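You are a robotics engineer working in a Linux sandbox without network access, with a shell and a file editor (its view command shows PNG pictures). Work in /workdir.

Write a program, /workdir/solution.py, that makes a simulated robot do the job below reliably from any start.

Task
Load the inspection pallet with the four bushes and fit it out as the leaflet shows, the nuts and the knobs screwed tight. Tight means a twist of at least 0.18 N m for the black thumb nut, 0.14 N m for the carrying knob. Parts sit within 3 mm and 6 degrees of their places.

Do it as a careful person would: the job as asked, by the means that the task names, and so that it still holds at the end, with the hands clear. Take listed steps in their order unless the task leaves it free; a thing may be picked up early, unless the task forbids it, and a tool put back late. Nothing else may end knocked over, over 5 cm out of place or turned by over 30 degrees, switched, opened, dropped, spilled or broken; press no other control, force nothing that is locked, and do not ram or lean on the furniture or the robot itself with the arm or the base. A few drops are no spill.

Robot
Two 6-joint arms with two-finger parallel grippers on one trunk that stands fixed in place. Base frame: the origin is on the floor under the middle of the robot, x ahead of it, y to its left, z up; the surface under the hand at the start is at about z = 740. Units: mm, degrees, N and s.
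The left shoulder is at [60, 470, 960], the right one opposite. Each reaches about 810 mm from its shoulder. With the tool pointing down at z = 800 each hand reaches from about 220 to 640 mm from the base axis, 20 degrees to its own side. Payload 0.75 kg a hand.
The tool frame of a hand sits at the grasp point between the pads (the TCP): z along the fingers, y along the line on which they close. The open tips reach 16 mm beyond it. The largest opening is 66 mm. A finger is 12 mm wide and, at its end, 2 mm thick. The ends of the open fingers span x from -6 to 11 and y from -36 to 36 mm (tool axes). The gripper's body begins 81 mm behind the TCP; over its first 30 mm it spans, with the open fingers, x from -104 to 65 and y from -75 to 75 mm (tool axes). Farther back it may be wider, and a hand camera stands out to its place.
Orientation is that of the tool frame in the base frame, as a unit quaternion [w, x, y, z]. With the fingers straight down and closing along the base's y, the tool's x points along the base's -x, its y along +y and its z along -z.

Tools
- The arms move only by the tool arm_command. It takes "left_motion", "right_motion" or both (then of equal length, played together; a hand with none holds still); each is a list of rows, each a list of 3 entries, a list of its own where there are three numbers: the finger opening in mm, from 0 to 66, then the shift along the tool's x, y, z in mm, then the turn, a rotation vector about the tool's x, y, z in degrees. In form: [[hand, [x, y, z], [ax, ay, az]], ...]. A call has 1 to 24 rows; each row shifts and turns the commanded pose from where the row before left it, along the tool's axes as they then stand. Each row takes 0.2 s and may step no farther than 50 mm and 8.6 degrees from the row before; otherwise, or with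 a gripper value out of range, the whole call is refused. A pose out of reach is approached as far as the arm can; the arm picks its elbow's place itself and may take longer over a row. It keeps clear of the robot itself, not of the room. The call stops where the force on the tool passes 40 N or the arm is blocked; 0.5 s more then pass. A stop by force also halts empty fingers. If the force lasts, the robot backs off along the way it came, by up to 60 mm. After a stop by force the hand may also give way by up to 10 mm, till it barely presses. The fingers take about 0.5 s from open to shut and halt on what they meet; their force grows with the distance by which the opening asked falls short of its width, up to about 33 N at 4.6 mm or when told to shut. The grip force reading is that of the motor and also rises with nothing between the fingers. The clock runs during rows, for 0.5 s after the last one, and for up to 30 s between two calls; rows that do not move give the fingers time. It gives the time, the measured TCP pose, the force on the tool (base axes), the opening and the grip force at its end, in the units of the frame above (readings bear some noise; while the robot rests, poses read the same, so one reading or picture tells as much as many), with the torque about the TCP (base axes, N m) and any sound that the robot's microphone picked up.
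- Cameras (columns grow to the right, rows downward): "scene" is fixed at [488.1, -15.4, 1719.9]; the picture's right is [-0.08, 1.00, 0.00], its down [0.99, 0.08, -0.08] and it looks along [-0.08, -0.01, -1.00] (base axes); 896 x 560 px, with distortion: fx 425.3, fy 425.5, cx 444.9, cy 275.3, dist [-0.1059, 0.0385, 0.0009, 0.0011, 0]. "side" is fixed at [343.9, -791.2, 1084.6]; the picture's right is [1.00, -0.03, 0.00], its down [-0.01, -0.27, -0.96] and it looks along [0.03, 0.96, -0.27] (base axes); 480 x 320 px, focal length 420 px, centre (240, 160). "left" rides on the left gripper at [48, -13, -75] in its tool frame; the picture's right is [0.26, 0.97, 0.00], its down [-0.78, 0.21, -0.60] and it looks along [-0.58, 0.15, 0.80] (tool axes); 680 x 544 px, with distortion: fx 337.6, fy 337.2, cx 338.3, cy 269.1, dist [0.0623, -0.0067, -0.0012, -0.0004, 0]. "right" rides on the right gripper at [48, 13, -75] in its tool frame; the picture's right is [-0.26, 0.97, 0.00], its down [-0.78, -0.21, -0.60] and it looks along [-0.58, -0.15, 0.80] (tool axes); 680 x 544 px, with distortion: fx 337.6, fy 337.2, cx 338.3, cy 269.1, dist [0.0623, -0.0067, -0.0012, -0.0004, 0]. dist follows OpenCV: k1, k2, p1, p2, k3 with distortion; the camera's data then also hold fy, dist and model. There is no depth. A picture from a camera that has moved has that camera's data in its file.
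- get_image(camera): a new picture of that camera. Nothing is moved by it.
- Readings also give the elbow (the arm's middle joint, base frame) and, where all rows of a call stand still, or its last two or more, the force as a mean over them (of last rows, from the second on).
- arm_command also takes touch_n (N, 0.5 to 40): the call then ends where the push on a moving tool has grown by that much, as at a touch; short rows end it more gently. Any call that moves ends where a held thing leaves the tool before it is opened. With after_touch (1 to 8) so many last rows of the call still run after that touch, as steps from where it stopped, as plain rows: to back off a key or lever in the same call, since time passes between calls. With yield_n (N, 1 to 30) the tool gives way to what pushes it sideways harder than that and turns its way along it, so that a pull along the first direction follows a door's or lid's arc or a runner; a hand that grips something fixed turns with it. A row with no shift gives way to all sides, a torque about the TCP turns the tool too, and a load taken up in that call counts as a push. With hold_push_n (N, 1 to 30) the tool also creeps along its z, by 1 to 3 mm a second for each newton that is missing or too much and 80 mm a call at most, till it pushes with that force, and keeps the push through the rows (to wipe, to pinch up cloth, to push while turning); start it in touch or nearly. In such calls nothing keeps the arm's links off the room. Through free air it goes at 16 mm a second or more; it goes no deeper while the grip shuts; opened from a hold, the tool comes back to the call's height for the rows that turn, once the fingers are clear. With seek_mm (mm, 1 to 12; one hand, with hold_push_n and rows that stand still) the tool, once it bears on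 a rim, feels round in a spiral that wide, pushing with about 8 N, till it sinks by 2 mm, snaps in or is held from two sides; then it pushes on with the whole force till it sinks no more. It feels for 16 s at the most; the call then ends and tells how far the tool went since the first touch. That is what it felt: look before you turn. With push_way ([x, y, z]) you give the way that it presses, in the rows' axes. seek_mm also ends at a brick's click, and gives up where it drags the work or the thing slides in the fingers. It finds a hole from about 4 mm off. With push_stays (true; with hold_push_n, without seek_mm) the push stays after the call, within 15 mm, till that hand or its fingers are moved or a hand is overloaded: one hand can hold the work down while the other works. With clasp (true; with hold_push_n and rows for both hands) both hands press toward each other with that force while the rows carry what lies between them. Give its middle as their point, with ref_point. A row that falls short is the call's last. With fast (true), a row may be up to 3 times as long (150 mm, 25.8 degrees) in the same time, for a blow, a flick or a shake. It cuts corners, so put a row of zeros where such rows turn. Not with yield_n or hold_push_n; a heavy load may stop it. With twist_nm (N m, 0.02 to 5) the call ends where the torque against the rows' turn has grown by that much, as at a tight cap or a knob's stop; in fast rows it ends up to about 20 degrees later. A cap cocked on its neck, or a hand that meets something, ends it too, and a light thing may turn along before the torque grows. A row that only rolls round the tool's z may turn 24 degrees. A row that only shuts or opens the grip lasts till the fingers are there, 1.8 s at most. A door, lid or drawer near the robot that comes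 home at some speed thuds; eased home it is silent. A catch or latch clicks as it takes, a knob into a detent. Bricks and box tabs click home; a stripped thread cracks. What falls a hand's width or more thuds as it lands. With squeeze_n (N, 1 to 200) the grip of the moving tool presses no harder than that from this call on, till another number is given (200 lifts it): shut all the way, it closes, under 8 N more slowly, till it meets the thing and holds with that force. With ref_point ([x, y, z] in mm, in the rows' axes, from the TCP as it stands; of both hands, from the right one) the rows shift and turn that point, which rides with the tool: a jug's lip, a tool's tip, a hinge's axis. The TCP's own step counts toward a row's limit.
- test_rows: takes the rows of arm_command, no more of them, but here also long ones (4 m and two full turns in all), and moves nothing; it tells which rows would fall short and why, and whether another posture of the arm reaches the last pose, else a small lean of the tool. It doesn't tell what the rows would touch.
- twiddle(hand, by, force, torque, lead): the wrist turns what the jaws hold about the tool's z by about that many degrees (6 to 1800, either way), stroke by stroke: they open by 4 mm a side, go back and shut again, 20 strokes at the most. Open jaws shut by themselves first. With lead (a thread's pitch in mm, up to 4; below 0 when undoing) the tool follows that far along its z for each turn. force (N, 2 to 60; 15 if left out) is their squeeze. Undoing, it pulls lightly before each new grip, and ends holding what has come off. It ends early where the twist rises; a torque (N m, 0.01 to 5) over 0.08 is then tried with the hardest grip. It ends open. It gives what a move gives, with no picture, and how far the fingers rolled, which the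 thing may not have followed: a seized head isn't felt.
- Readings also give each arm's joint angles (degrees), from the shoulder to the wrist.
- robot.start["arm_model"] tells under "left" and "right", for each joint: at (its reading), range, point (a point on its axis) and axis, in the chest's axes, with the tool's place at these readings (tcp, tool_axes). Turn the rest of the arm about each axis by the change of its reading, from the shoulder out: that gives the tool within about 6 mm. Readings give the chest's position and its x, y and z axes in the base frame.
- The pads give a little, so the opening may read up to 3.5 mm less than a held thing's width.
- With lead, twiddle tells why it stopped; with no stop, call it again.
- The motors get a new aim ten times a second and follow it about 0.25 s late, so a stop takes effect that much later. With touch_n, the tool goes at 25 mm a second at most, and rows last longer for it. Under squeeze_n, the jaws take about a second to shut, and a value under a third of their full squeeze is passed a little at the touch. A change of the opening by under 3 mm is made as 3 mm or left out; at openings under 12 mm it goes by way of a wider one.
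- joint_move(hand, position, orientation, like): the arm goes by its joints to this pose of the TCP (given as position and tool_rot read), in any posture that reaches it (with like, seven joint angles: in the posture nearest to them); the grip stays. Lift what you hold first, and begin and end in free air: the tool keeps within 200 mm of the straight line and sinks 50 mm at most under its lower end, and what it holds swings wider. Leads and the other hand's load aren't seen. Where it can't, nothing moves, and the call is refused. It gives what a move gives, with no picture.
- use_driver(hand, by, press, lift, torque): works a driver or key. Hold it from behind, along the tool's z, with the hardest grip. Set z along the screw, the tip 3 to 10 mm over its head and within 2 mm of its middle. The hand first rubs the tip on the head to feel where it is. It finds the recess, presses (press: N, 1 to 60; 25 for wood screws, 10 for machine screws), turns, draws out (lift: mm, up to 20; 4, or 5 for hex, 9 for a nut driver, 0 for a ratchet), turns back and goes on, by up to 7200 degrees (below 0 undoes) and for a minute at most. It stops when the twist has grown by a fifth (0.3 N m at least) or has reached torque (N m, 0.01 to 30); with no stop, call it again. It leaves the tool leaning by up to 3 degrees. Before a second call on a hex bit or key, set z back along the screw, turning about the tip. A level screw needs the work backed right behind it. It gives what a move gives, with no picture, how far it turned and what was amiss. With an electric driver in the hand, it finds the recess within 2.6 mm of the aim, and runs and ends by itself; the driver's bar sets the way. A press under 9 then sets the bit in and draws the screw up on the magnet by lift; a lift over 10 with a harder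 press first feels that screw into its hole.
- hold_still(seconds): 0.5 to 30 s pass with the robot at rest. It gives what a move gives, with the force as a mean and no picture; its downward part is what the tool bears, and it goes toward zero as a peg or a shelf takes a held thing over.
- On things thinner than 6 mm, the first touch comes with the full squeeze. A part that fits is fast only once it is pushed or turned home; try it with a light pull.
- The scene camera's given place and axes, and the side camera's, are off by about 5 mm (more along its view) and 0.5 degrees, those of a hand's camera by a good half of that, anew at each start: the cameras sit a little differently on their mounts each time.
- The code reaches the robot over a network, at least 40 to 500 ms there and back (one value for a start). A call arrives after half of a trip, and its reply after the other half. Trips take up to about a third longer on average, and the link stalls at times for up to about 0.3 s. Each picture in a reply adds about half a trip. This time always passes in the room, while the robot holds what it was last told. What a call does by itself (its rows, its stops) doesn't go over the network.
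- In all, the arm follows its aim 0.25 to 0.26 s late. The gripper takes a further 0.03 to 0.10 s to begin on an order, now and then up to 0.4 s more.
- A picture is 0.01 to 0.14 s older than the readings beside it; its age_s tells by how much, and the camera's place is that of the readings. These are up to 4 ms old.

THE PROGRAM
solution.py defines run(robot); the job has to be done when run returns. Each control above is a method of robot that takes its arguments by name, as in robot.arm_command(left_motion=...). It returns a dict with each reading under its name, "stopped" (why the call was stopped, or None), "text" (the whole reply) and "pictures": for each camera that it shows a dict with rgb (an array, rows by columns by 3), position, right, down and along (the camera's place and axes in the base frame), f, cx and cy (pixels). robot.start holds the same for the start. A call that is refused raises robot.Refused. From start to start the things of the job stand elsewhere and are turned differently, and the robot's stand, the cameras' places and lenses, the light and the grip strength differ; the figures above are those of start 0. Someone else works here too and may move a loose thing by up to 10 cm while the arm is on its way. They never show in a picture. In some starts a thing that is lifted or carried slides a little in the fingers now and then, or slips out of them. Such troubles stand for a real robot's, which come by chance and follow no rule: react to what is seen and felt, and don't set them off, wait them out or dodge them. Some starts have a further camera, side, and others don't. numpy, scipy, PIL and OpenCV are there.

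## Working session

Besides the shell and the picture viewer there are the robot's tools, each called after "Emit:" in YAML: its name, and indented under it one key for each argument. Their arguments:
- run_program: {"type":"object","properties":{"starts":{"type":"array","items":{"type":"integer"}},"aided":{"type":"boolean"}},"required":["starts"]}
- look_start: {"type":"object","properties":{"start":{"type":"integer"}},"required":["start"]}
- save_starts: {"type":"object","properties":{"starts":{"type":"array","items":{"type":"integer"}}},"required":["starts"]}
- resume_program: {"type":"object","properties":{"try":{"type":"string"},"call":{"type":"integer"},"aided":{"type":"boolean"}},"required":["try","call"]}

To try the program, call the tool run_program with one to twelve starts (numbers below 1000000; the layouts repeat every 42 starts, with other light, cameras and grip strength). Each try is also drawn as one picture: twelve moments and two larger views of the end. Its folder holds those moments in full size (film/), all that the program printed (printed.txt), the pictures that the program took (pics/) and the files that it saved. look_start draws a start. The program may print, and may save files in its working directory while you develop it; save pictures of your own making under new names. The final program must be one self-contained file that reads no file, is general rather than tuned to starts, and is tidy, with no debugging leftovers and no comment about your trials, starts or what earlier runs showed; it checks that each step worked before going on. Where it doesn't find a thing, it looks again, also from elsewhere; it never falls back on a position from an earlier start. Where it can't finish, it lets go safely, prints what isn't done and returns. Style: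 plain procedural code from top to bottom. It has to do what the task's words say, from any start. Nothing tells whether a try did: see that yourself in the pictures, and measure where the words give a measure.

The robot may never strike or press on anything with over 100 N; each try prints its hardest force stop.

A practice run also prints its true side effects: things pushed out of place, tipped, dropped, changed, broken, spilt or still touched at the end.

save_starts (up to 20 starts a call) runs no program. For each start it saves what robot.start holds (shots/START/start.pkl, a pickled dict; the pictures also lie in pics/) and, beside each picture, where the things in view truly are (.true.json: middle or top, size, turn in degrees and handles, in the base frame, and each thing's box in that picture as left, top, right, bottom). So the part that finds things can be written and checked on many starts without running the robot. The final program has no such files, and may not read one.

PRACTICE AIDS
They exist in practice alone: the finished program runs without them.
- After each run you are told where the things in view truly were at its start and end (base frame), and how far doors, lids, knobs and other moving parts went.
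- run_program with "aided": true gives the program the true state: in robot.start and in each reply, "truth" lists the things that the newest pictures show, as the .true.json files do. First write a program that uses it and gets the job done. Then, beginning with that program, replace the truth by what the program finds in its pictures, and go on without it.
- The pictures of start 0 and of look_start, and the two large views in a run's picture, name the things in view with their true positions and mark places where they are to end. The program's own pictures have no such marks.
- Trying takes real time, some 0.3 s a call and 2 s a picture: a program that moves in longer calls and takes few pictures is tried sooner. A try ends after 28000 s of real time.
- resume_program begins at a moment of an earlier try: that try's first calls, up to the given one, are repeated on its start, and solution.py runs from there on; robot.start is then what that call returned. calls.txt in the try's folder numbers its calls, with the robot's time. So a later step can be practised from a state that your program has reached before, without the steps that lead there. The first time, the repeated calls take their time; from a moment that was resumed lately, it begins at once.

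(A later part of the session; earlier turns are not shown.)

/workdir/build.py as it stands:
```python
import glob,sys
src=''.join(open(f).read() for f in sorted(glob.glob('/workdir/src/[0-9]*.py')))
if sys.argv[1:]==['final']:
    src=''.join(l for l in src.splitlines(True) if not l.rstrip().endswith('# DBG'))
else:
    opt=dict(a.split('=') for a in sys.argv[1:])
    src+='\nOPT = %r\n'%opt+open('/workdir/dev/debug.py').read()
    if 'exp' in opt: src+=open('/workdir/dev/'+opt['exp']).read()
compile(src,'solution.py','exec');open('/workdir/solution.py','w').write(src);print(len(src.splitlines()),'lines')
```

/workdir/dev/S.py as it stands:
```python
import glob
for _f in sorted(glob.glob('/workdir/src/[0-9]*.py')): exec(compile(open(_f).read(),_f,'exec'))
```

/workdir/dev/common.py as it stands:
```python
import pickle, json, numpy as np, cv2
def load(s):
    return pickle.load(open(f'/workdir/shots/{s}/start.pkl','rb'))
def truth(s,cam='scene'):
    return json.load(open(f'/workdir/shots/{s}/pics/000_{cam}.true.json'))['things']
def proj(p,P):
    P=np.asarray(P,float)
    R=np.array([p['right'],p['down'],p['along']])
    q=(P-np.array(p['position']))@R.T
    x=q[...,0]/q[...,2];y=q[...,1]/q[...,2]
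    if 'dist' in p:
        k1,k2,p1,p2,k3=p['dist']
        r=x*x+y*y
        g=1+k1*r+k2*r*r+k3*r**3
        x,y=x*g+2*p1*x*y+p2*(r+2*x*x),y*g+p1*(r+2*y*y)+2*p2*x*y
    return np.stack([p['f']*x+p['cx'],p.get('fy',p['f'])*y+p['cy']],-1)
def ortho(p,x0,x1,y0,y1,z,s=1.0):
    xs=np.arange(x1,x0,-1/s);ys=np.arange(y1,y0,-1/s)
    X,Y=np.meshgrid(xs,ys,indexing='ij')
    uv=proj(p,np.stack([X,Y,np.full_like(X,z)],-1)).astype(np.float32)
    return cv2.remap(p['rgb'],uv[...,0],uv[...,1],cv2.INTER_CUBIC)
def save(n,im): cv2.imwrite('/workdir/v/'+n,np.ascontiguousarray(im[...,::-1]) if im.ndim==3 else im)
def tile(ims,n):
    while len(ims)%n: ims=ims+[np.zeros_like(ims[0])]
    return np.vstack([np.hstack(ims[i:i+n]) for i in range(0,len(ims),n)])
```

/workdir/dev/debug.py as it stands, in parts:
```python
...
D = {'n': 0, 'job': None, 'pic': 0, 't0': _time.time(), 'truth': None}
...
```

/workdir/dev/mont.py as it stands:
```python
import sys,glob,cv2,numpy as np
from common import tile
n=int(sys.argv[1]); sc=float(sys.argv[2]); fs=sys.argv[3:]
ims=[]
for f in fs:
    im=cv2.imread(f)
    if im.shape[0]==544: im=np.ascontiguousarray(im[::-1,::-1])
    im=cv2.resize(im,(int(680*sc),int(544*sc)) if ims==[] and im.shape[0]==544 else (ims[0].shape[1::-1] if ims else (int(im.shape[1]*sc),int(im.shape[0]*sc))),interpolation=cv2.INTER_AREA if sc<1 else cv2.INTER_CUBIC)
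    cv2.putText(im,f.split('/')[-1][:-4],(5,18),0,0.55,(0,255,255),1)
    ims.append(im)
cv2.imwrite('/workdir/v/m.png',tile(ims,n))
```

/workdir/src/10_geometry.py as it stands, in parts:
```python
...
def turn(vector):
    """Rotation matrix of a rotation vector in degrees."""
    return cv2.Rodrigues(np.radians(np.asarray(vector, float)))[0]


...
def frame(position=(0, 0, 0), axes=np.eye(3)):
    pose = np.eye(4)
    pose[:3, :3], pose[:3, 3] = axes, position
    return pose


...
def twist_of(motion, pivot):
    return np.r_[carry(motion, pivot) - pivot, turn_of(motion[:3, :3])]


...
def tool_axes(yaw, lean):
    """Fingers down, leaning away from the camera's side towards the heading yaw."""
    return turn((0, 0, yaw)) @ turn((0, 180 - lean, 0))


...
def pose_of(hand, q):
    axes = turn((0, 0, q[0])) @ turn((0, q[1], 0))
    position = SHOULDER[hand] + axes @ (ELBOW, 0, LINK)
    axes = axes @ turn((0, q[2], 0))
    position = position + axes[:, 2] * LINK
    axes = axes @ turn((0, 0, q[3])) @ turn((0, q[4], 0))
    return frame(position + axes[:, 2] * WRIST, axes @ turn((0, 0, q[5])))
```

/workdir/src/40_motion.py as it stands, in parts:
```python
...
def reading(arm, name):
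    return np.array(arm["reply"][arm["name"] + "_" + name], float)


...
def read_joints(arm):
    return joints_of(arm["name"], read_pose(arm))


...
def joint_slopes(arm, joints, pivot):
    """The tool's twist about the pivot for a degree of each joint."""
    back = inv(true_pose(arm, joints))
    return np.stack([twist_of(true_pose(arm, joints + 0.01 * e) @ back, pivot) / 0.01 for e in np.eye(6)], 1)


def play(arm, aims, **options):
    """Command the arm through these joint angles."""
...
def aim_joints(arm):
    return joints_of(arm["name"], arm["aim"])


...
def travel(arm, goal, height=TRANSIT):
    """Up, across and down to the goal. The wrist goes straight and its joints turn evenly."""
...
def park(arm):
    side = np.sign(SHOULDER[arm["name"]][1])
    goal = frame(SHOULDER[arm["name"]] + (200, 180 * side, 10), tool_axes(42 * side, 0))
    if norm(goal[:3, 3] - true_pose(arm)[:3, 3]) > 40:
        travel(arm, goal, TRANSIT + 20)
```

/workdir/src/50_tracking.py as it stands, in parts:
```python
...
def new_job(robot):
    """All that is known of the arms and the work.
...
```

Emit:
run_program:
  starts: [2,25,37]

```text
start 2: the program ran to its end; ended at 281 s after 152 calls; force stops 0; side effects: none; picture: runs/007_start2/film.png
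truly, at the start (base frame, mm): inspection pallet middle [452.0, -228.0, 777.0], turned -88.0 degrees; blue mandrel middle [358.0, -396.0, 764.0], turned 90.0 degrees; turned bush middle [313.0, -208.0, 751.0], turned -64.0 degrees; blue mandrel middle [358.0, -450.0, 764.0], turned 90.0 degrees; turned bush middle [314.0, -119.0, 751.0], turned -17.0 degrees; blue mandrel middle [412.0, -396.0, 764.0], turned 90.0 degrees; turned bush middle [503.0, -64.0, 751.0], turned 93.0 degrees; blue mandrel middle [412.0, -450.0, 764.0], turned 90.0 degrees; turned bush middle [470.0, 22.0, 751.0], turned -118.0 degrees; datum ball middle [466.0, -396.0, 771.0], turned 90.0 degrees; datum ball middle [466.0, -450.0, 771.0], turned 90.0 degrees; datum ball middle [520.0, -396.0, 771.0], turned 90.0 degrees; bridge clamp middle [309.0, 30.0, 745.0], turned 60.0 degrees; bridge clamp middle [353.0, -41.0, 745.0], turned -139.0 degrees; black thumb nut middle [417.0, -56.0, 747.0], turned -21.0 degrees; carrying knob middle [372.0, -536.0, 760.0], turned -126.0 degrees
truly, at the end (base frame, mm): inspection pallet middle [452.0, -228.0, 777.0], turned -88.0 degrees; blue mandrel middle [415.0, -187.0, 765.0], turned 106.0 degrees; turned bush middle [313.0, -208.0, 751.0], turned -64.0 degrees; blue mandrel middle [418.0, -271.0, 765.0], turned 114.0 degrees; turned bush middle [314.0, -119.0, 751.0], turned -17.0 degrees; blue mandrel middle [487.0, -184.0, 765.0], turned 111.0 degrees; turned bush middle [503.0, -64.0, 751.0], turned 93.0 degrees; blue mandrel middle [490.0, -268.0, 765.0], turned 111.0 degrees; turned bush middle [470.0, 22.0, 751.0], turned -118.0 degrees; datum ball middle [466.0, -396.0, 771.0], turned 90.0 degrees; datum ball middle [466.0, -450.0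, 771.0], turned 90.0 degrees; datum ball middle [520.0, -396.0, 771.0], turned 90.0 degrees; bridge clamp middle [309.0, 30.0, 745.0], turned 60.0 degrees; bridge clamp middle [353.0, -41.0, 745.0], turned -139.0 degrees; black thumb nut middle [417.0, -56.0, 747.0], turned -21.0 degrees; carrying knob middle [372.0, -536.0, 760.0], turned -126.0 degrees

start 25: the program ran to its end; ended at 66 s after 29 calls; force stops 0; side effects: ip mandrel2 is still touched; picture: runs/007_start25/film.png
truly, at the start (base frame, mm): inspection pallet middle [459.0, -15.0, 777.0], turned -90.0 degrees; blue mandrel middle [345.0, -177.0, 764.0], turned 86.0 degrees; turned bush middle [291.0, 127.0, 751.0], turned -137.0 degrees; blue mandrel middle [341.0, -231.0, 764.0], turned 86.0 degrees; turned bush middle [424.0, 174.0, 751.0], turned 113.0 degrees; blue mandrel middle [398.0, -181.0, 764.0], turned 86.0 degrees; turned bush middle [708.0, 228.0, 751.0], turned -74.0 degrees; blue mandrel middle [395.0, -235.0, 764.0], turned 86.0 degrees; turned bush middle [502.0, 188.0, 751.0], turned 164.0 degrees; datum ball middle [452.0, -185.0, 771.0], turned 86.0 degrees; datum ball middle [449.0, -238.0, 771.0], turned 86.0 degrees; datum ball middle [506.0, -188.0, 771.0], turned 86.0 degrees; bridge clamp middle [572.0, 100.0, 745.0], turned -172.0 degrees; bridge clamp middle [347.0, 16.0, 745.0], turned -75.0 degrees; black thumb nut middle [288.0, -108.0, 747.0], turned -87.0 degrees; carrying knob middle [355.0, -326.0, 760.0], turned 10.0 degrees
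truly, at the end (base frame, mm): inspection pallet middle [459.0, -15.0, 777.0], turned -90.0 degrees; blue mandrel middle [345.0, -177.0, 764.0], turned 86.0 degrees; turned bush middle [291.0, 127.0, 751.0], turned -137.0 degrees; blue mandrel middle [341.0, -231.0, 764.0], turned 86.0 degrees; turned bush middle [424.0, 174.0, 751.0], turned 113.0 degrees; blue mandrel middle [399.0, -180.0, 765.0], turned 88.0 degrees; turned bush middle [708.0, 228.0, 751.0], turned -74.0 degrees; blue mandrel middle [395.0, -235.0, 764.0], turned 86.0 degrees; turned bush middle [502.0, 188.0, 751.0], turned 164.0 degrees; datum ball middle [452.0, -185.0, 771.0], turned 86.0 degrees; datum ball middle [449.0, -238.0, 771.0], turned 86.0 degrees; datum ball middle [506.0, -188.0, 771.0], turned 86.0 degrees; bridge clamp middle [572.0, 100.0, 745.0], turned -172.0 degrees; bridge clamp middle [347.0, 16.0, 745.0], turned -75.0 degrees; black thumb nut middle [288.0, -108.0, 747.0], turned -87.0 degrees; carrying knob middle [355.0, -326.0, 760.0], turned 10.0 degrees
ld, *a, **k)
                                                             ~^^^^^^^^^^^^^^
  File "solution.py", line 1136, in _
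    return old(job, *a)
  File "solution.py", line 1038, in fit_next
    take(job, plan)
    ~~~~^^^^^^^^^^^
  File "solution.py", line 957, in take
    raise Trouble(f"the fingers did not close on the {kind}")
<run_path>.Trouble: the fingers did not close on the mandrel

start 37: the program ran to its end; ended at 64 s after 27 calls; force stops 0; side effects: ip mandrel2 is still touched; picture: runs/007_start37/film.png
truly, at the start (base frame, mm): inspection pallet middle [594.0, -117.0, 777.0], turned -97.0 degrees; blue mandrel middle [460.0, -304.0, 764.0], turned 98.0 degrees; turned bush middle [391.0, -232.0, 751.0], turned -117.0 degrees; blue mandrel middle [468.0, -358.0, 764.0], turned 98.0 degrees; turned bush middle [467.0, 136.0, 751.0], turned 21.0 degrees; blue mandrel middle [514.0, -297.0, 764.0], turned 98.0 degrees; turned bush middle [463.0, -28.0, 751.0], turned -2.0 degrees; blue mandrel middle [521.0, -350.0, 764.0], turned 98.0 degrees; turned bush middle [578.0, 109.0, 751.0], turned 110.0 degrees; datum ball middle [567.0, -290.0, 771.0], turned 98.0 degrees; datum ball middle [575.0, -343.0, 771.0], turned 98.0 degrees; datum ball middle [621.0, -282.0, 771.0], turned 98.0 degrees; bridge clamp middle [502.0, 65.0, 745.0], turned 162.0 degrees; bridge clamp middle [368.0, -110.0, 745.0], turned 123.0 degrees; black thumb nut middle [394.0, 46.0, 747.0], turned -61.0 degrees; carrying knob middle [389.0, -412.0, 760.0], turned -125.0 degrees
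truly, at the end (base frame, mm): inspection pallet middle [594.0, -117.0, 777.0], turned -97.0 degrees; blue mandrel middle [460.0, -304.0, 764.0], turned 98.0 degrees; turned bush middle [391.0, -232.0, 751.0], turned -117.0 degrees; blue mandrel middle [468.0, -358.0, 764.0], turned 98.0 degrees; turned bush middle [467.0, 136.0, 751.0], turned 21.0 degrees; blue mandrel middle [513.0, -296.0, 765.0], turned 96.0 degrees; turned bush middle [463.0, -28.0, 751.0], turned -2.0 degrees; blue mandrel middle [521.0, -350.0, 764.0], turned 98.0 degrees; turned bush middle [578.0, 109.0, 751.0], turned 110.0 degrees; datum ball middle [567.0, -290.0, 771.0], turned 98.0 degrees; datum ball middle [575.0, -343.0, 771.0], turned 98.0 degrees; datum ball middle [621.0, -282.0, 771.0], turned 98.0 degrees; bridge clamp middle [502.0, 65.0, 745.0], turned 162.0 degrees; bridge clamp middle [368.0, -110.0, 745.0], turned 123.0 degrees; black thumb nut middle [394.0, 46.0, 747.0], turned -61.0 degrees; carrying knob middle [389.0, -412.0, 760.0], turned -125.0 degrees
ld, *a, **k)
                                                             ~^^^^^^^^^^^^^^
  File "solution.py", line 1136, in _
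    return old(job, *a)
  File "solution.py", line 1038, in fit_next
    take(job, plan)
    ~~~~^^^^^^^^^^^
  File "solution.py", line 957, in take
    raise Trouble(f"the fingers did not close on the {kind}")
<run_path>.Trouble: the fingers did not close on the mandrel
```

```bash
cd /workdir/runs; wc -l ../src/*.py | tail -12; sed -n 1,62p 007_start2/log.txt | sed 's/ T \[[^]]*\]//; s/  */ /g' | cut -c1-230; grep -h "STEP\|END" 007_start2/log.txt; grep -h "PLAN\|grip" 007_start{25,37}/log.txt
```

```text
   71 ../src/00_head.py
   90 ../src/10_geometry.py
  242 ../src/20_edges.py
  134 ../src/30_bench.py
  150 ../src/40_motion.py
  152 ../src/50_tracking.py
   83 ../src/60_planning.py
   93 ../src/70_handling.py
   41 ../src/80_run.py
 1056 total
 fit 0 find_mount [ 1.38 1.26 3.93 0.23 -0.14 -0.11] hits 115 share 0.99 sd [0.17 0.24 0.21 0.12 0.15 0.09]
 fit 0 find_mount [ 1.06 -0.17 -2.61 -0.09 -0. 0.2 ] hits 113 share 0.97 sd [0.17 0.25 0.18 0.12 0.14 0.09]
 go 2 l [258.1 648.3 960. ] miss [0.85 0.86 5.18] rot 1.1 ++M+M+ F [-1.1 -3. 0.2] g 66.0/0 | [ 0.79 1.13 0.42 -0.8 -0.47 0.8 ] [0.12 0.85 0.73 0.25 0.23 0.3 ] [ 43. -14. 123. -1. 71. 1.]
 go 3 r [ 258.1 -648.3 960. ] miss [-0.75 -2.33 2.21] rot 1.2 M+M+MM F [-3.1 2.8 -1.5] g 66.0/0 | [-0.31 0.59 0.36 0.8 -0.37 -0.65] [0.06 0.85 0.69 0.25 0.23 0.15] [-42. -14. 123. 1. 71. -1.]
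SURVEY 4 [ 455.16 -228.17 -88.5 ] [('mandrel', [409.0, -396.0], 0.1), ('mandrel', [356.0, -395.0], 0.1), ('mandrel', [355.0, -449.0], 0.2), ('mandrel', [409.0, -449.0], 0.3), ('bush', [474.0, 21.0], 0.0), ('bush', [316.0, -118.0],
 go 6 l [332.1 -10.8 915. ] miss [ 3.05 3.23 -11.17] rot 1.4 M+-+PM F [-4.5 8.6 -2.2] g 66.0/0 | [ 0.05 0.61 -0.38 0. 0.33 0.15] [0.06 0.85 0.73 0.25 0.23 0.15] [-61. 45. 44. 1. 90. -1.]
 fit 7 track_pallet [-6.15 0.46 1.59 -0.73 1.98 0.83] hits 293 share 0.75 sd [0.22 0.35 0.41 0.14 0.16 0.08]
 pallet True moved [ 0.91 3.48 -3.06 2. 0.67 -0.83] point [-216.44 -116.94 165.1 ] | [-0.48 0.37 -0.07 2.08 -0.6 0.28 -0.43 -0.31 -0.21] [ 455.18 -228.17 -88.43]
 go 8 l [331.1 -11.9 880. ] miss [ 3.23 -1.37 5.69] rot 0.6 P+PMM- F [ 2. -3.2 0.7] g 66.0/0 | [-0.06 0.61 0.1 -0.05 -0.21 -0. ] [0.14 0.85 0.41 0.21 0.23 0.15] [-60. 46. 52. -2. 83. -35.]
 fit 9 track_pallet [-0.41 -0.23 0.04 0.01 0.01 -0.13] hits 117 share 0.89 sd [0.57 0.36 0.56 0.14 0.17 0.13]
 pallet True moved [ 0.04 -0.09 -0.09 0.01 -0.01 0.13] point [-220.99 -121.36 116.22] | [-0.47 0.36 -0.05 2.08 -0.64 0.24 -0.4 -0.26 -0.2 ] [ 455.14 -228.19 -88.5 ]
 go 10 l [328. -10.5 895. ] miss [ 0.37 -1.14 0.5 ] rot 0.8 ++M-P- F [-3.7 5.4 -1.6] g 66.0/0 | [-0.03 0.5 0.28 -0.08 -0.19 -0.01] [0.14 0.85 0.53 0.21 0.23 0.15] [-60. 45. 48. -2. 88. -35.]
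 go 12 l [258.1 648.3 960. ] miss [-1.08 1.59 4.95] rot 1.6 ++--MP F [-1.8 -2.9 -1.6] g 66.0/0 | [ 0.58 1.3 0.51 -0.88 -0.45 0.79] [0.14 0.85 0.53 0.21 0.23 0.15] [ 43. -14. 123. -4. 72. 1.]
 go 14 r [ 431.7 -242.5 915. ] miss [-1.55 0.46 -4.6 ] rot 1.0 P+-MPP F [-4.7 -2.2 -0.6] g 66.0/0 | [-0.07 0.49 -0.41 0.12 0.43 0.15] [0.06 0.85 0.69 0.12 0.23 0.15] [32. 19. 89. -1. 72. 1.]
 fit 15 track_pallet [-8.62 6.47 4.48 2.22 1.49 0.09] hits 286 share 0.99 sd [0.06 0.08 0.12 0.1 0.13 0.04]
 pallet True moved [ 0.47 4.49 -4.18 1.43 -2.26 -0.09] point [ 14.71 -17.79 157.42] | [ 0.37 0.59 -0.06 -2.83 -0.6 1.06 -0.93 4.15 -0.29] [ 455.19 -228.32 -88.18]
 go 16 r [ 437.1 -240.9 880. ] miss [2.7 0.8 3.85] rot 0.7 M+PPMM F [-0.6 -1.1 2.5] g 66.0/0 | [-0.02 0.74 -0.16 0.15 0.41 0.14] [0.09 0.85 0.52 0.12 0.23 0.15] [ 31. 22. 93. 3. 66. -37.]
 fit 17 track_pallet [-0.7 0.01 -0.18 0.02 0.05 -0.02] hits 257 share 0.97 sd [0.05 0.07 0.12 0.07 0.12 0.04]
 pallet True moved [ 0. 0.59 0.16 0.05 -0.02 0.02] point [ 12.73 -20.63 118.31] | [ 0.38 0.6 -0.14 -2.87 -0.56 1.08 -0.75 4.03 -0.45] [ 455.08 -228.31 -88.18]
STEP 17 mandrel sim 48 real 56
PLAN mandrel right cost 1 lean 0 take 12 put 34 [ 409. -396. 759.] -> [-42. 36. 0.] 0.5s
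 go 18 r [ 409.2 -395.8 835. ] miss [ 1.43 -1.34 -1.18] rot 0.5 -+++-P F [ 0.4 -0.1 2.2] g 45.0/0 | [ 0.06 0.2 0.39 0.53 -0.01 0.02] [0.09 0.85 0.52 0.12 0.23 0.23] [ 11. 13. 117. 3. 50. -2.]
 fit 19 track_part [ 4.56 -0.74 -1.36 0.01 -0.37 -0. ] hits 130 share 0.85 sd [0.16 0.06 0.42 0.29 0.32 0.1 ]
 part mandrel True [ 413.7 -396.52 757.64] on pallet [166.81 -46.71 -0.36]
 go 20 r [ 413.7 -396.5 793.6] miss [ 0.41 -0.74 0.77] rot 0.8 -+++-M F [0.7 0.9 1.7] g 45.0/0 | [ 0.02 0.41 0.23 0.96 0.22 -0.7 ] [0.09 0.85 0.52 0.12 0.23 0.15] [ 11. 19. 117. 4. 44. -3.]
 fit 21 track_part [-0.17 0. -0.45 -0.06 -0.46 0. ] hits 124 share 0.82 sd [0.1 0.05 0.23 0.26 0.3 0.1 ]
 part mandrel True [ 413.4 -396.5 757.19] on pallet [166.78 -47.01 -0.81]
 go 22 r [ 413.4 -396.5 789.2] miss [-1.64 0.21 0.24] rot 0.3 P++M-P F [0.1 0.1 0.9] g 34.0/0 | [ 0.06 0.59 -0.02 0.6 0.17 -0.23] [0.07 0.85 0.52 0.12 0.23 0.15] [ 11. 20. 117. 3. 43. -2.]
 go 23 r [ 413.4 -396.5 789.2] miss [2.82 1.27 1.39] rot 1.0 +++-P+ F [-2. -0.8 0.8] g 34.0/0 | [-0.03 0.66 0.19 0.55 0.49 -0.3 ] [0.07 0.85 0.52 0.12 0.23 0.15] [ 11. 20. 117. 2. 44. -2.]
 go 24 r [ 413.4 -396.5 789.2] miss [-3.54 -0.39 -1.94] rot 0.3 ++M-++ F [-6. -1.4 2. ] g 34.0/0 | [-0.1 0.65 -0.13 0.6 0.63 -0.23] [0.07 0.85 0.31 0.12 0.23 0.15] [ 11. 20. 116. 3. 44. -1.]
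 go 25 r [ 413.4 -396.5 789.2] miss [-0.41 -0.25 -0.29] rot 0.6 ++P-++ F [ 0. 0.2 -0.2] g 34.0/0 | [ 0.04 0.63 -0.13 0.32 0.52 -0.08] [0.07 0.85 0.31 0.12 0.23 0.15] [ 11. 20. 117. 2. 44. -1.]
 go 26 r [ 413.4 -396.5 776.7] miss [-2.29 -0.71 -1.96] rot 0.6 +++-M+ F [1. 0.8 2. ] g 34.0/0 | [ 0.04 0.48 -0.43 0.42 0.58 -0.27] [0.07 0.85 0.31 0.12 0.27 0.15] [ 11. 22. 117. 2. 41. -1.]
 go 27 r [ 413.4 -396.5 773.7] miss [ 0.41 -0.22 0.52] rot 0.5 +++--+ F [1.1 0.1 2.6] g 34.0/0 | [ 0.02 0.41 -0.14 0.59 0.14 -0.58] [0.07 0.85 0.31 0.12 0.27 0.15] [ 11. 22. 118. 2. 40. -1.]
 grip 28 0 F [-1.2 0. 4.2] g 17.8/20
 go 29 r [ 412.6 -396.5 794.4] miss [ 0.66 0.26 -0.86] rot 0.4 +MM-P+ F [-0.6 -1. -4.2] g 17.8/20 | [ 0.13 0.28 -0.06 0.26 0.19 0.11] [0.07 0.76 0.37 0.12 0.24 0.15] [ 11. 19. 117. 2. 44. -1.]
 go 30 r [ 411.9 -396.7 875. ] miss [ 0.99 0.92 -0.15] rot 0.4 +---++ F [ 0.7 -0.5 -3.9] g 17.8/20 | [0.06 0.07 0.22 0.17 0.1 0.32] [0.07 0.76 0.37 0.12 0.24 0.15] [ 11. 9. 113. 2. 58. -0.]
 go 31 r [ 489. -185.6 816.2] miss [-1.01 0.95 2.9 ] rot 0.6 +PPPMM F [0.4 0.5 1.2] g 17.8/20 | [-0.06 0.4 -0.04 0.12 0.23 -0.24] [0.07 0.54 0.54 0.15 0.32 0.15] [33. 41. 73. 2. 67. -2.]
 fit 32 track_held [ 0.2 0.07 0.58 0.78 -1.23 0.01] hits 80 share 0.90 sd [0.15 0.07 0.28 0.3 0.38 1. ]
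 held mandrel grip pt [1.91 0.08 9.24] axis [1.13 0.42] on pallet [-40.91 37.09 39.54] tilt 1.2
 fit 32 track_pallet [ 0.29 -0.17 -0.92 -0.01 0.08 0.02] hits 86 share 0.93 sd [0.09 0.14 0.16 0.14 0.17 0.1 ]
 pallet True moved [-0.16 -0.31 0.97 0.08 0. -0.02] point [-41.03 37. 29.51] | [ 0.47 0.52 -0.15 -2.91 -0.53 1.28 -0.8 3.51 -0.25] [ 455.13 -228.29 -88.25]
 go 33 r [ 489.8 -185.2 766. ] miss [0.99 0.29 0.51] rot 0.5 M+++-- F [-1.2 0. 1.7] g 17.8/20 | [ 0. 0.2 0.45 -0.07 -0.14 -0.1 ] [0.12 0.54 0.54 0.15 0.32 0.15] [33. 43. 73. 3. 65. -2.]
 fit 34 track_held [ 0.1 0.06 -0.28 0.04 -0.21 -0. ] hits 83 share 0.91 sd [0.15 0.06 0.28 0.29 0.38 1. ]
 held mandrel grip pt [2.01 0.14 8.96] axis [1.34 0.46] on pallet [-41.75 34.86 18.78] tilt 0.7
 fit 34 track_pallet [-0.26 -0.06 -0.17 -0.04 -0. -0. ] hits 64 share 0.90 sd [0.11 0.16 0.12 0.13 0.14 0.11]
 pallet True moved [-0.05 0.26 0.2 0. 0.04 0. ] point [-41.83 35.25 7.98] | [ 0.44 0.48 -0.12 -2.88 -0.54 1.21 -0.72 3.71 -0.29] [ 455.03 -228.3 -88.23]
 go 35 r [ 489.7 -185.2 761. ] miss [1.81 0.61 1.59] rot 0.6 -+++-- F [-4.3 -3.2 2. ] g 17.8/20 | [-0.07 0.35 0.51 0.24 0.08 0.04] [0.12 0.54 0.54 0.15 0.32 0.15] [32. 44. 73. 4. 64. -2.]
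 go 36 r [ 489.7 -185.2 759.5] miss [-0.41 0.03 0.7 ] rot 0.8 -+++-- F [-3.1 -1.5 1.6] g 17.8/20 | [-0.09 0.46 0.41 0.23 0.05 -0.23] [0.12 0.54 0.54 0.15 0.32 0.15] [32. 44. 73. 4. 64. -3.]
 go 37 r [ 489.7 -185.2 759.5] miss [-2.92 -1.65 -3.98] rot 0.5 -+M+P- F [-6.3 -3.7 0.9] g 17.8/20 | [-0.06 0.41 -0.04 0.11 0.36 -0.08] [0.12 0.54 0.24 0.15 0.23 0.15] [32. 44. 72. 4. 65. -2.]
 go 38 r [ 489.7 -185.2 759.5] miss [-1.29 -0.32 -1.08] rot 0.4 -+-++- F [-2.9 -1.7 1.5] g 17.8/20 | [-0.11 0.31 -0.09 0.1 0.21 -0.28] [0.12 0.54 0.24 0.15 0.23 0.15] [32. 45. 71. 4. 66. -3.]
 go 39 r [ 489.7 -185.2 759.5] miss [-0.38 0.02 0.52] rot 0.9 -+-++- F [-3.9 -2.2 -0.1] g 17.8/20 | [-0.1 0.64 -0.59 0.01 0.65 -0.26] [0.12 0.54 0.24 0.15 0.23 0.15] [32. 45. 71. 4. 66. -3.]
 go 40 r [ 489.7 -185.2 759.5] miss [-0.48 -0.08 0.62] rot 0.9 -+-++- F [0.3 0.7 0.5] g 17.8/20 | [-0.09 0.67 -0.58 -0.05 0.5 -0.26] [0.12 0.54 0.24 0.15 0.23 0.15] [32. 45. 71. 4. 66. -3.]
 go 41 r [ 489.7 -185.2 759.5] miss [-0.38 -0.09 0.82] rot 0.9 -+-++- F [ 0.8 -0.9 -0.2] g 17.8/20 | [-0.09 0.68 -0.47 -0.1 0.23 -0.26] [0.12 0.54 0.24 0.15 0.23 0.15] [32. 45. 71. 4. 66. -3.]
 go 42 r [ 489.7 -185.2 759.5] miss [0.9 0.08 0.85] rot 1.2 -+-++- F [-0.1 0.3 0.7] g 17.8/20 | [-0.17 0.68 -0.33 0.2 0.2 -0.22] [0.12 0.54 0.24 0.15 0.23 0.15] [32. 45. 71. 4. 67. -3.]
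 push 43 r [ 489.7 -185.2 754.6] miss [-0.26 0.48 2.28] rot 0.3 PMPMMP F [ 8.7 4.5 -3.1] g 17.8/20 | [-0.17 0.68 -0.33 0.2 0.2 -0.22] [0.12 0.54 0.24 0.15 0.23 0.15] [33. 45. 72. 3. 64. -2.]
 push 44 r [ 489.7 -185.2 748.4] miss [-0.93 0. -1.65] rot 0.7 +-+--+ F [ 4.2 2.3 -0.6] g 17.8/20 | [-0.17 0.68 -0.33 0.2 0.2 -0.22] [0.12 0.54 0.24 0.15 0.23 0.15] [33. 45. 73. 3. 63. -1.]
 push 45 r [ 489.7 -185.2 746. ] miss [-0.63 -0.15 -2.08] rot 1.0 M-+P-M F [ 5.5 3.6 -1.2] g 17.8/19 | [-0.17 0.68 -0.33 0.2 0.2 -0.22] [0.12 0.54 0.24 0.15 0.23 0.15] [33. 45. 74. 3. 62. -1.]
 push 46 r [ 489.7 -185.2 744.1] miss [-0.89 -0.19 -3.3 ] rot 1.1 --++-- F [3.9 2.9 0. ] g 17.8/20 | [-0.17 0.68 -0.33 0.2 0.2 -0.22] [0.12 0.54 0.24 0.15 0.23 0.15] [33. 45. 74. 3. 62. -1.]
 push 47 r [ 489.7 -185.2 743.4] miss [-1.01 -0.19 -3.79] rot 1.2 --++-- F [4.4 1.8 3.9] g 17.8/21 | [-0.17 0.68 -0.33 0.2 0.2 -0.22] [0.12 0.54 0.24 0.15 0.23 0.15] [33. 45. 74. 3. 62. -1.]
 fit 48 track_held [ 0.02 0. -0.05 0.05 -0.15 0. ] hits 79 share 0.87 sd [0.18 0.06 0.33 0.3 0.48 1. ]
 held mandrel grip pt [2.03 0.14 8.9 ] axis [1.49 0.51] on pallet [-42.12 36.82 0.25] tilt 1.3
 fit 48 track_pallet [-0.27 -0.2 0.53 -0.02 -0.07 -0.04] hits 51 share 0.98 sd [0.12 0.18 0.14 0.14 0.14 0.13]
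STEP 17 mandrel sim 48 real 56
STEP 52 mandrel sim 108 real 143
STEP 88 mandrel sim 170 real 227
STEP 121 mandrel sim 227 real 301
STEP 152 bush sim 281 real 361
END 152 sim 281 real 361
PLAN mandrel right cost 36 lean 28 take 101 put 9 [ 396. -181.  759.] -> [-42.  36.   0.] 1.9s
  grip 29 0 F [-1.9 -0.9  1.6] T [-0.01 -0.1   0.01] g 26.2/33
PLAN mandrel right cost 57 lean 32 take 81 put 14 [ 526. -289.  759.] -> [-42.  36.   0.] 1.4s
  grip 27 0 F [ 0.1 -1.4  3.9] T [-0.03  0.14  0.12] g 26.4/23
```

```bash
cd /workdir; cat > dev/e_plant.py <<'E'
def experiment(robot):
    job=new_job(robot);D['job']=job;park(job['arms'][0]);arm=job['arms'][1]
    g=frame((470,-120,900),tool_axes(40,0));travel(arm,g)
    q=Rotation.from_matrix(g[:3,:3]).as_quat()
    arm['reply']=robot.joint_move(hand='right',position=g[:3,3].tolist(),orientation=np.roll(q,1).tolist());arm['aim']=g
    q=aim_joints(arm);L=[]
    sg=np.array([0.3,-1,1,1,1,1])
    def step(d,rows=3):
        nonlocal q
        play(arm,[q+d*(k+1)/rows for k in range(rows)]);q=q+d
        L.append((arm['reply']['time'],q,read_joints(arm),reading(arm,'joint angles'),reading(arm,'ft_force'),reading(arm,'wrist_torque')));pickle.dump(L,open('plant.pkl','wb'))
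    for d,n in ((0,2),(.15,16),(0,5),(-.15,22),(0,3),(.5,8),(0,3),(-.5,8),(-.05,12)):
        for i in range(n):step(sg*d,2)
    for i in range(4):step(sg*0,20)
E
python3 build.py exp=e_plant.py; cd runs/007_start25; ls o*.jpg; cd ../../dev; python3 mont.py 3 0.8 ../runs/007_start25/o00{19,20,21,22,23}.jpg 2>/dev/null; ls ../runs/007_start2/o*.jpg | tr '\n' ' ' | sed 's/..\/runs\/007_start2\///g'
```

```text
1162 lines
o0008.jpg
o0010.jpg
o0016.jpg
o0018.jpg
o0021.jpg
o0023.jpg
o0007.jpg o0009.jpg o0015.jpg o0017.jpg o0019.jpg o0021.jpg o0032.jpg o0034.jpg o0048.jpg o0052.jpg o0055.jpg o0057.jpg o0065.jpg o0067.jpg o0084.jpg o0088.jpg o0091.jpg o0093.jpg o0101.jpg o0103.jpg o0117.jpg o0121.jpg o0124.jpg o0126.jpg o0138.jpg o0140.jpg o0148.jpg o0152.jpg 
```

Emit:
run_program:
  starts: [2,25]

```text
start 2: the program ran to its end; ended at 119 s after 87 calls; force stops 0; side effects: none; picture: runs/008_start2/film.png
truly, at the start (base frame, mm): inspection pallet middle [452.0, -228.0, 777.0], turned -88.0 degrees; blue mandrel middle [358.0, -396.0, 764.0], turned 90.0 degrees; turned bush middle [313.0, -208.0, 751.0], turned -64.0 degrees; blue mandrel middle [358.0, -450.0, 764.0], turned 90.0 degrees; turned bush middle [314.0, -119.0, 751.0], turned -17.0 degrees; blue mandrel middle [412.0, -396.0, 764.0], turned 90.0 degrees; turned bush middle [503.0, -64.0, 751.0], turned 93.0 degrees; blue mandrel middle [412.0, -450.0, 764.0], turned 90.0 degrees; turned bush middle [470.0, 22.0, 751.0], turned -118.0 degrees; datum ball middle [466.0, -396.0, 771.0], turned 90.0 degrees; datum ball middle [466.0, -450.0, 771.0], turned 90.0 degrees; datum ball middle [520.0, -396.0, 771.0], turned 90.0 degrees; bridge clamp middle [309.0, 30.0,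 745.0], turned 60.0 degrees; bridge clamp middle [353.0, -41.0, 745.0], turned -139.0 degrees; black thumb nut middle [417.0, -56.0, 747.0], turned -21.0 degrees; carrying knob middle [372.0, -536.0, 760.0], turned -126.0 degrees
truly, at the end (base frame, mm): inspection pallet middle [452.0, -228.0, 777.0], turned -88.0 degrees; blue mandrel middle [358.0, -396.0, 764.0], turned 90.0 degrees; turned bush middle [313.0, -208.0, 751.0], turned -64.0 degrees; blue mandrel middle [358.0, -450.0, 764.0], turned 90.0 degrees; turned bush middle [314.0, -119.0, 751.0], turned -17.0 degrees; blue mandrel middle [412.0, -396.0, 764.0], turned 90.0 degrees; turned bush middle [503.0, -64.0, 751.0], turned 93.0 degrees; blue mandrel middle [412.0, -450.0, 764.0], turned 90.0 degrees; turned bush middle [470.0, 22.0, 751.0], turned -118.0 degrees; datum ball middle [466.0, -396.0, 771.0], turned 90.0 degrees; datum ball middle [466.0, -450.0, 771.0], turned 90.0 degrees; datum ball middle [520.0, -396.0, 771.0], turned 90.0 degrees; bridge clamp middle [309.0, 30.0, 745.0], turned 60.0 degrees; bridge clamp middle [353.0, -41.0, 745.0], turned -139.0 degrees; black thumb nut middle [417.0, -56.0, 747.0], turned -21.0 degrees; carrying knob middle [372.0, -536.0, 760.0], turned -126.0 degrees

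start 25: the program ran to its end; ended at 106 s after 87 calls; force stops 0; side effects: none; picture: runs/008_start25/film.png
truly, at the start (base frame, mm): inspection pallet middle [459.0, -15.0, 777.0], turned -90.0 degrees; blue mandrel middle [345.0, -177.0, 764.0], turned 86.0 degrees; turned bush middle [291.0, 127.0, 751.0], turned -137.0 degrees; blue mandrel middle [341.0, -231.0, 764.0], turned 86.0 degrees; turned bush middle [424.0, 174.0, 751.0], turned 113.0 degrees; blue mandrel middle [398.0, -181.0, 764.0], turned 86.0 degrees; turned bush middle [708.0, 228.0, 751.0], turned -74.0 degrees; blue mandrel middle [395.0, -235.0, 764.0], turned 86.0 degrees; turned bush middle [502.0, 188.0, 751.0], turned 164.0 degrees; datum ball middle [452.0, -185.0, 771.0], turned 86.0 degrees; datum ball middle [449.0, -238.0, 771.0], turned 86.0 degrees; datum ball middle [506.0, -188.0, 771.0], turned 86.0 degrees; bridge clamp middle [572.0, 100.0, 745.0], turned -172.0 degrees; bridge clamp middle [347.0, 16.0, 745.0], turned -75.0 degrees; black thumb nut middle [288.0, -108.0, 747.0], turned -87.0 degrees; carrying knob middle [355.0, -326.0, 760.0], turned 10.0 degrees
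truly, at the end (base frame, mm): inspection pallet middle [459.0, -15.0, 777.0], turned -90.0 degrees; blue mandrel middle [345.0, -177.0, 764.0], turned 86.0 degrees; turned bush middle [291.0, 127.0, 751.0], turned -137.0 degrees; blue mandrel middle [341.0, -231.0, 764.0], turned 86.0 degrees; turned bush middle [424.0, 174.0, 751.0], turned 113.0 degrees; blue mandrel middle [398.0, -181.0, 764.0], turned 86.0 degrees; turned bush middle [708.0, 228.0, 751.0], turned -74.0 degrees; blue mandrel middle [395.0, -235.0, 764.0], turned 86.0 degrees; turned bush middle [502.0, 188.0, 751.0], turned 164.0 degrees; datum ball middle [452.0, -185.0, 771.0], turned 86.0 degrees; datum ball middle [449.0, -238.0, 771.0], turned 86.0 degrees; datum ball middle [506.0, -188.0, 771.0], turned 86.0 degrees; bridge clamp middle [572.0, 100.0, 745.0], turned -172.0 degrees; bridge clamp middle [347.0, 16.0, 745.0], turned -75.0 degrees; black thumb nut middle [288.0, -108.0, 747.0], turned -87.0 degrees; carrying knob middle [355.0, -326.0, 760.0], turned 10.0 degrees
```

```bash
cd /workdir/dev; cat >> common.py <<'E'
def plot(series,title='',w=560,h=260):
    im=np.full((h,w,3),255,np.uint8);a=np.concatenate(series);lo,hi=a.min()-.02,a.max()+.02
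    st=10**np.floor(np.log10((hi-lo)/1.5));st*=(hi-lo)/st>9 and 5 or 1
    Y=lambda v:(h-8-(np.asarray(v)-lo)/(hi-lo)*(h-28))
    for g in np.arange(np.ceil(lo/st)*st,hi,st):cv2.line(im,(35,int(Y(g))),(w,int(Y(g))),(220,220,220));cv2.putText(im,'%.2g'%round(g,6),(0,int(Y(g))+4),0,.38,(0,0,0))
    for s,c in zip(series,[(0,0,255),(255,0,0),(0,150,0),(0,0,0),(200,0,200)]):
        P=np.stack([np.linspace(38,w-5,len(s)),Y(s)],1).astype(np.int32);cv2.polylines(im,[P],False,c,1,cv2.LINE_AA)
        for p in P:cv2.circle(im,tuple(p.tolist()),2,c,-1)
    cv2.putText(im,title,(45,14),0,.5,(0,0,0));return im
E
cat > a.py <<'E'
from common import *
ims=[]
for s in(2,25):
    L=pickle.load(open(f'../runs/008_start{s}/plant.pkl','rb'));A=np.array([l[1] for l in L]);R=np.array([l[2] for l in L]);J=np.array([np.delete(l[3],2) for l in L])
    for j in range(6):ims.append(plot([A[:,j]-A[0,j],R[:,j]-A[0,j],J[:,j]-A[0,j]],f'{s} J{j+1}'))
save('m.png',tile(ims,3))
E
python3 a.py
```

```text
(no output)
```

View /workdir/v/m.png

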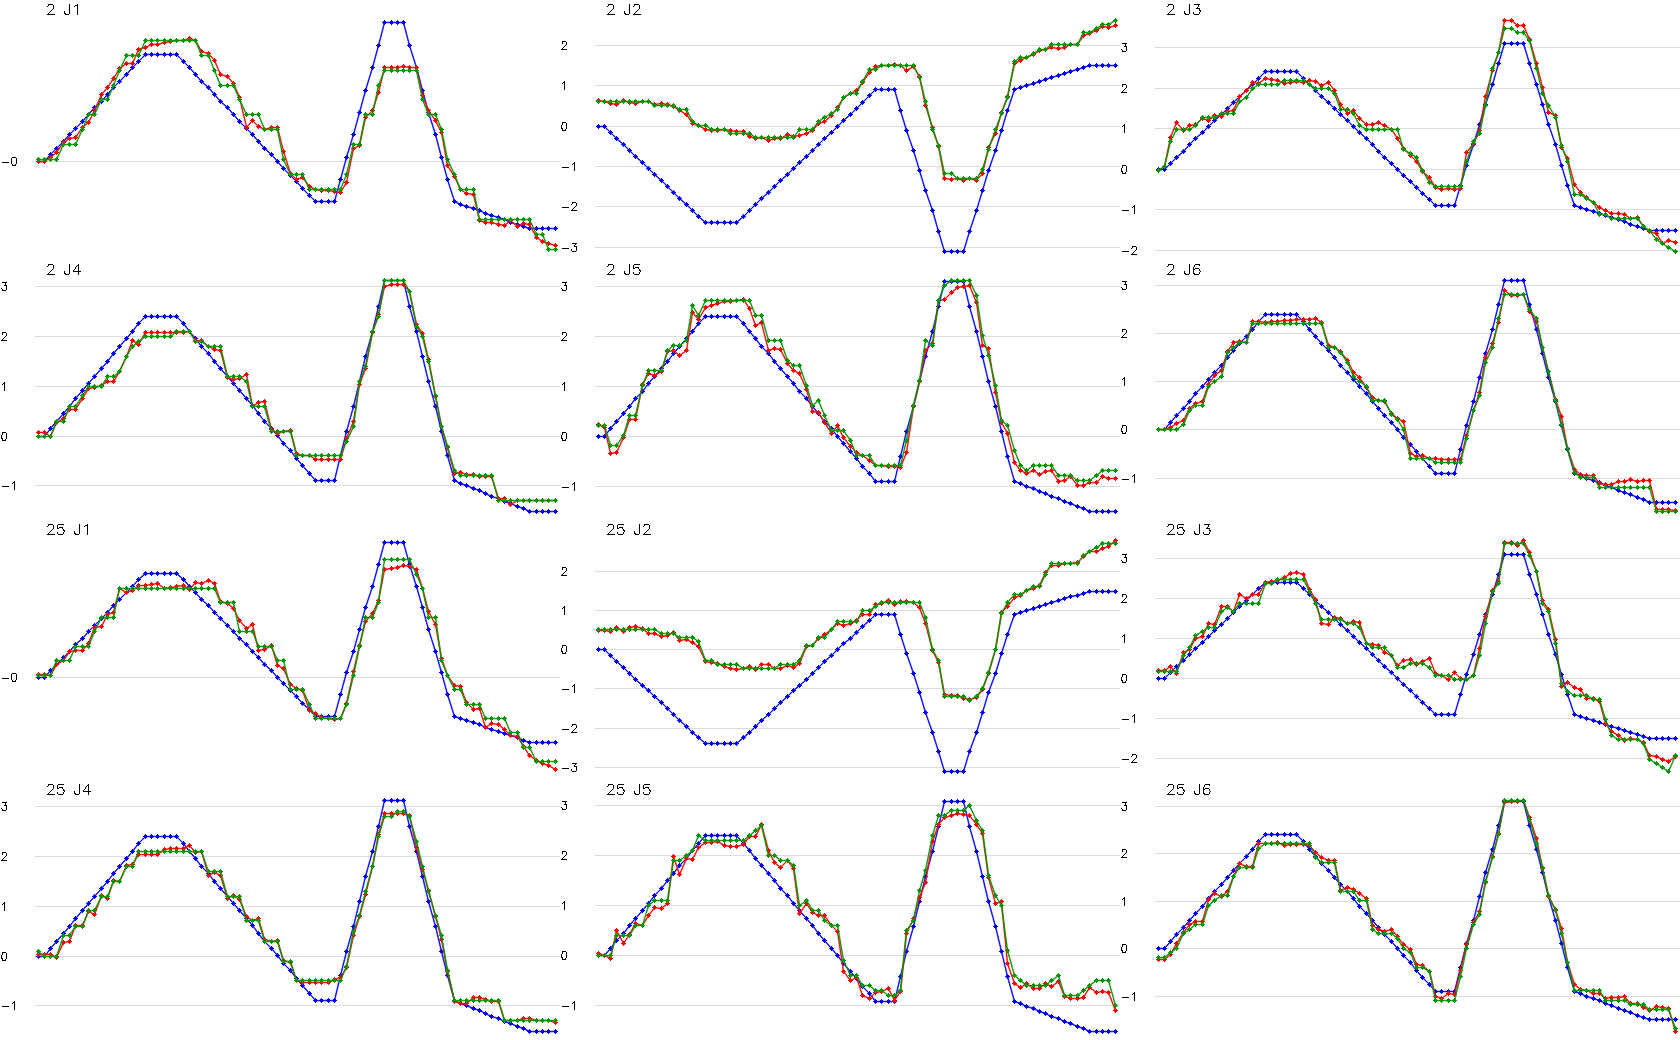

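```bash
cd /workdir/dev; cat > a.py <<'E'
from common import *
from S import *
ims=[]
for s in(2,25):
    L=pickle.load(open(f'../runs/008_start{s}/plant.pkl','rb'));A=np.array([l[1] for l in L]);R=np.array([l[2] for l in L]);Z=turn((0,0,40))
    E=np.array([twist_of(pose_of('right',r)@inv(pose_of('right',a)),pose_of('right',a)[:3,3]) for a,r in zip(A,R)])
    arm=dict(name='right',errors=np.zeros(9))
    T=np.array([(joint_slopes(arm,l[2],pose_of('right',l[2])[:3,3])*np.r_[[.0573]*3,1,1,1][:,None]).T@np.r_[l[4],l[5]] for l in L])
    ims+=[plot(list((E[:,:3]@Z).T),'radial(b) tang(r) z(g)'),plot(list((E[:,:3]@Z).T[:2]),'radial(b) tang(r)'),plot(list((E[:,3:]@Z).T),'rot')]
    for j,kp in zip((0,1,2,3,4,5),(43,265,227,10,37,10.4)):
        if s==2 or j in(0,2,4): ims.append(plot([R[:,j]-A[:,j],np.degrees(T[:,j]/kp)],f'{s} J{j+1} lag(b) torque/kp(r)'))
save('m.png',tile(ims,3))
E
python3 a.py
```

```text
(no output)
```

View /workdir/v/m.png

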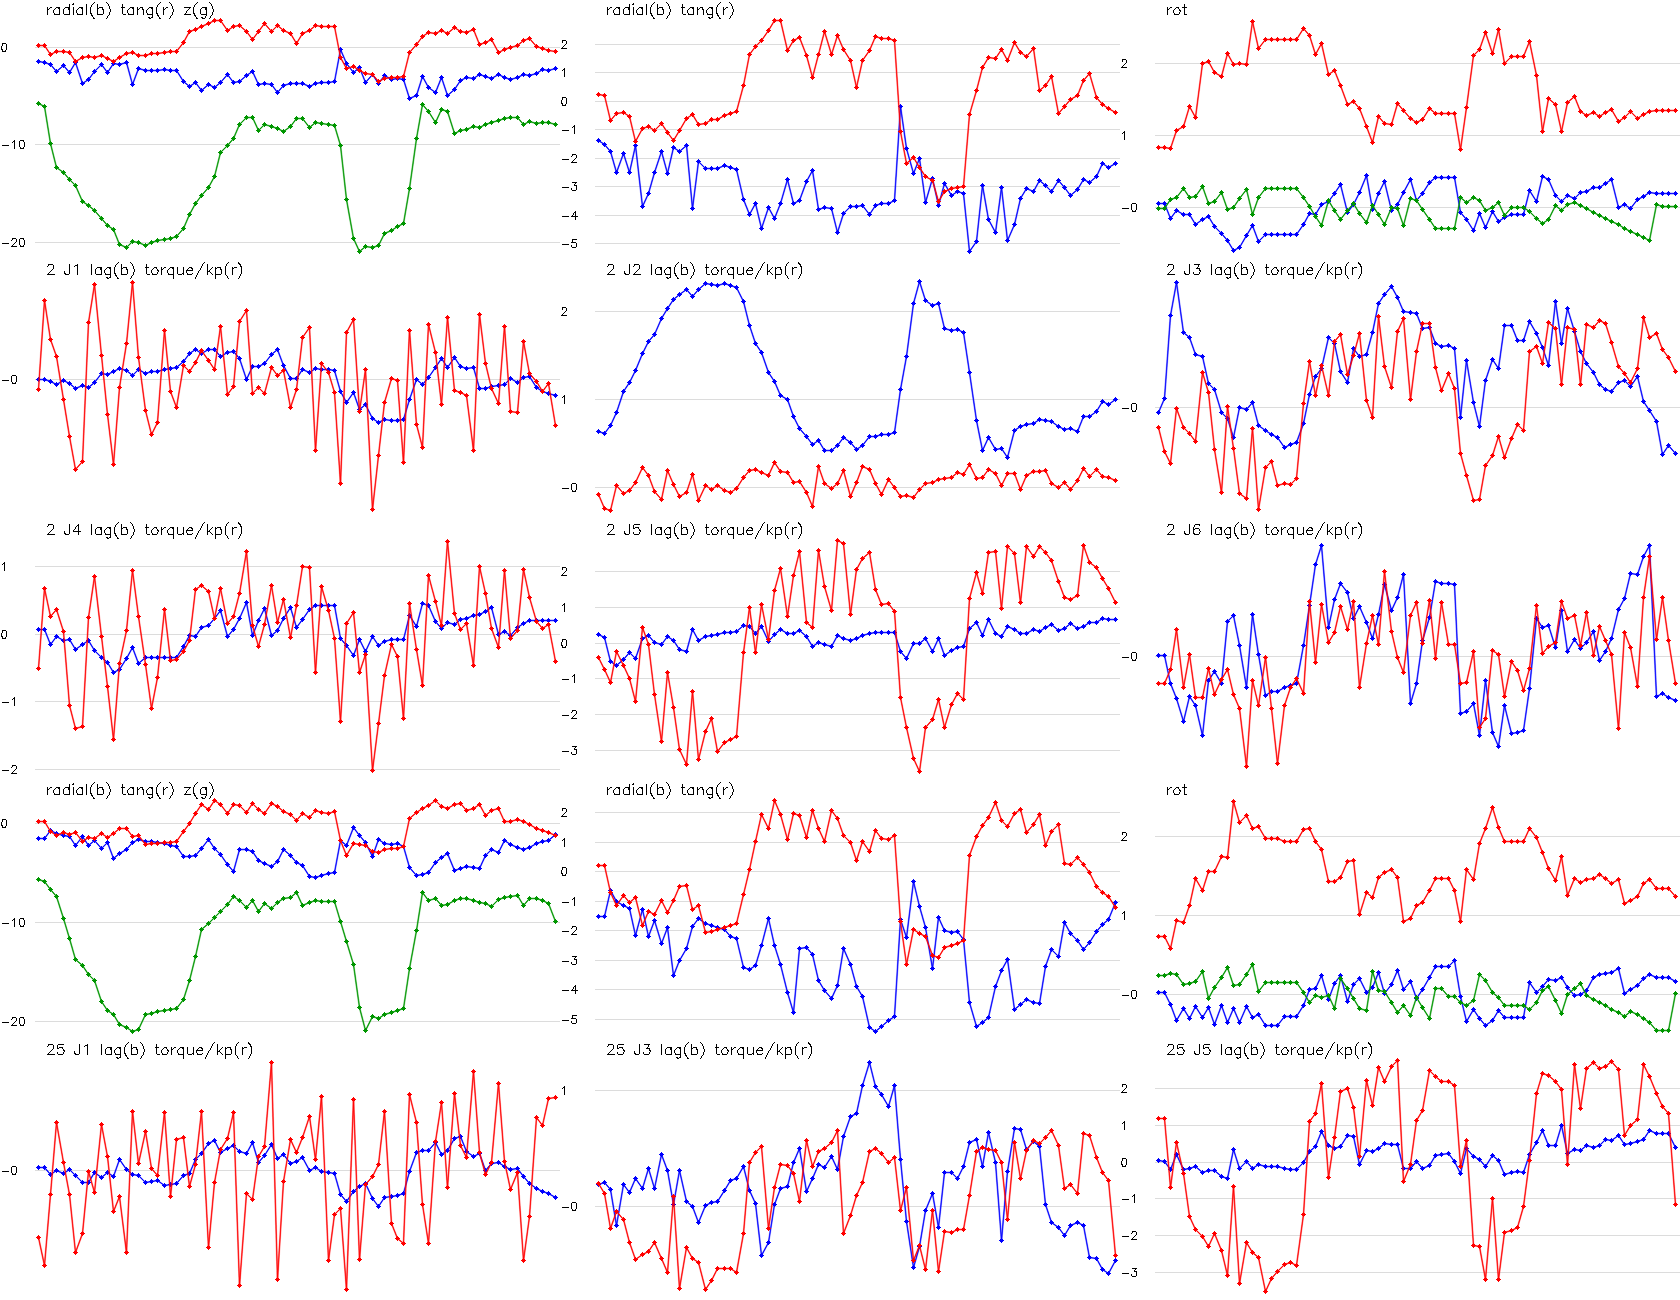

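```bash
cd /workdir; python3 - <<'E'
p='dev/e_plant.py';s=open(p).read()
a=s.index('    for d,n in')
s=s[:a]+'''    for i in range(20):step(sg*0,10)
    for j,d in ((0,.03),(1,.1),(2,.1),(4,.1),(3,.1)):
        for i in range(16):step(np.eye(6)[j]*d,1)
    for i in range(10):step(sg*0,10)
'''
open(p,'w').write(s)
E
python3 build.py exp=e_plant.py
```

```text
1163 lines
```

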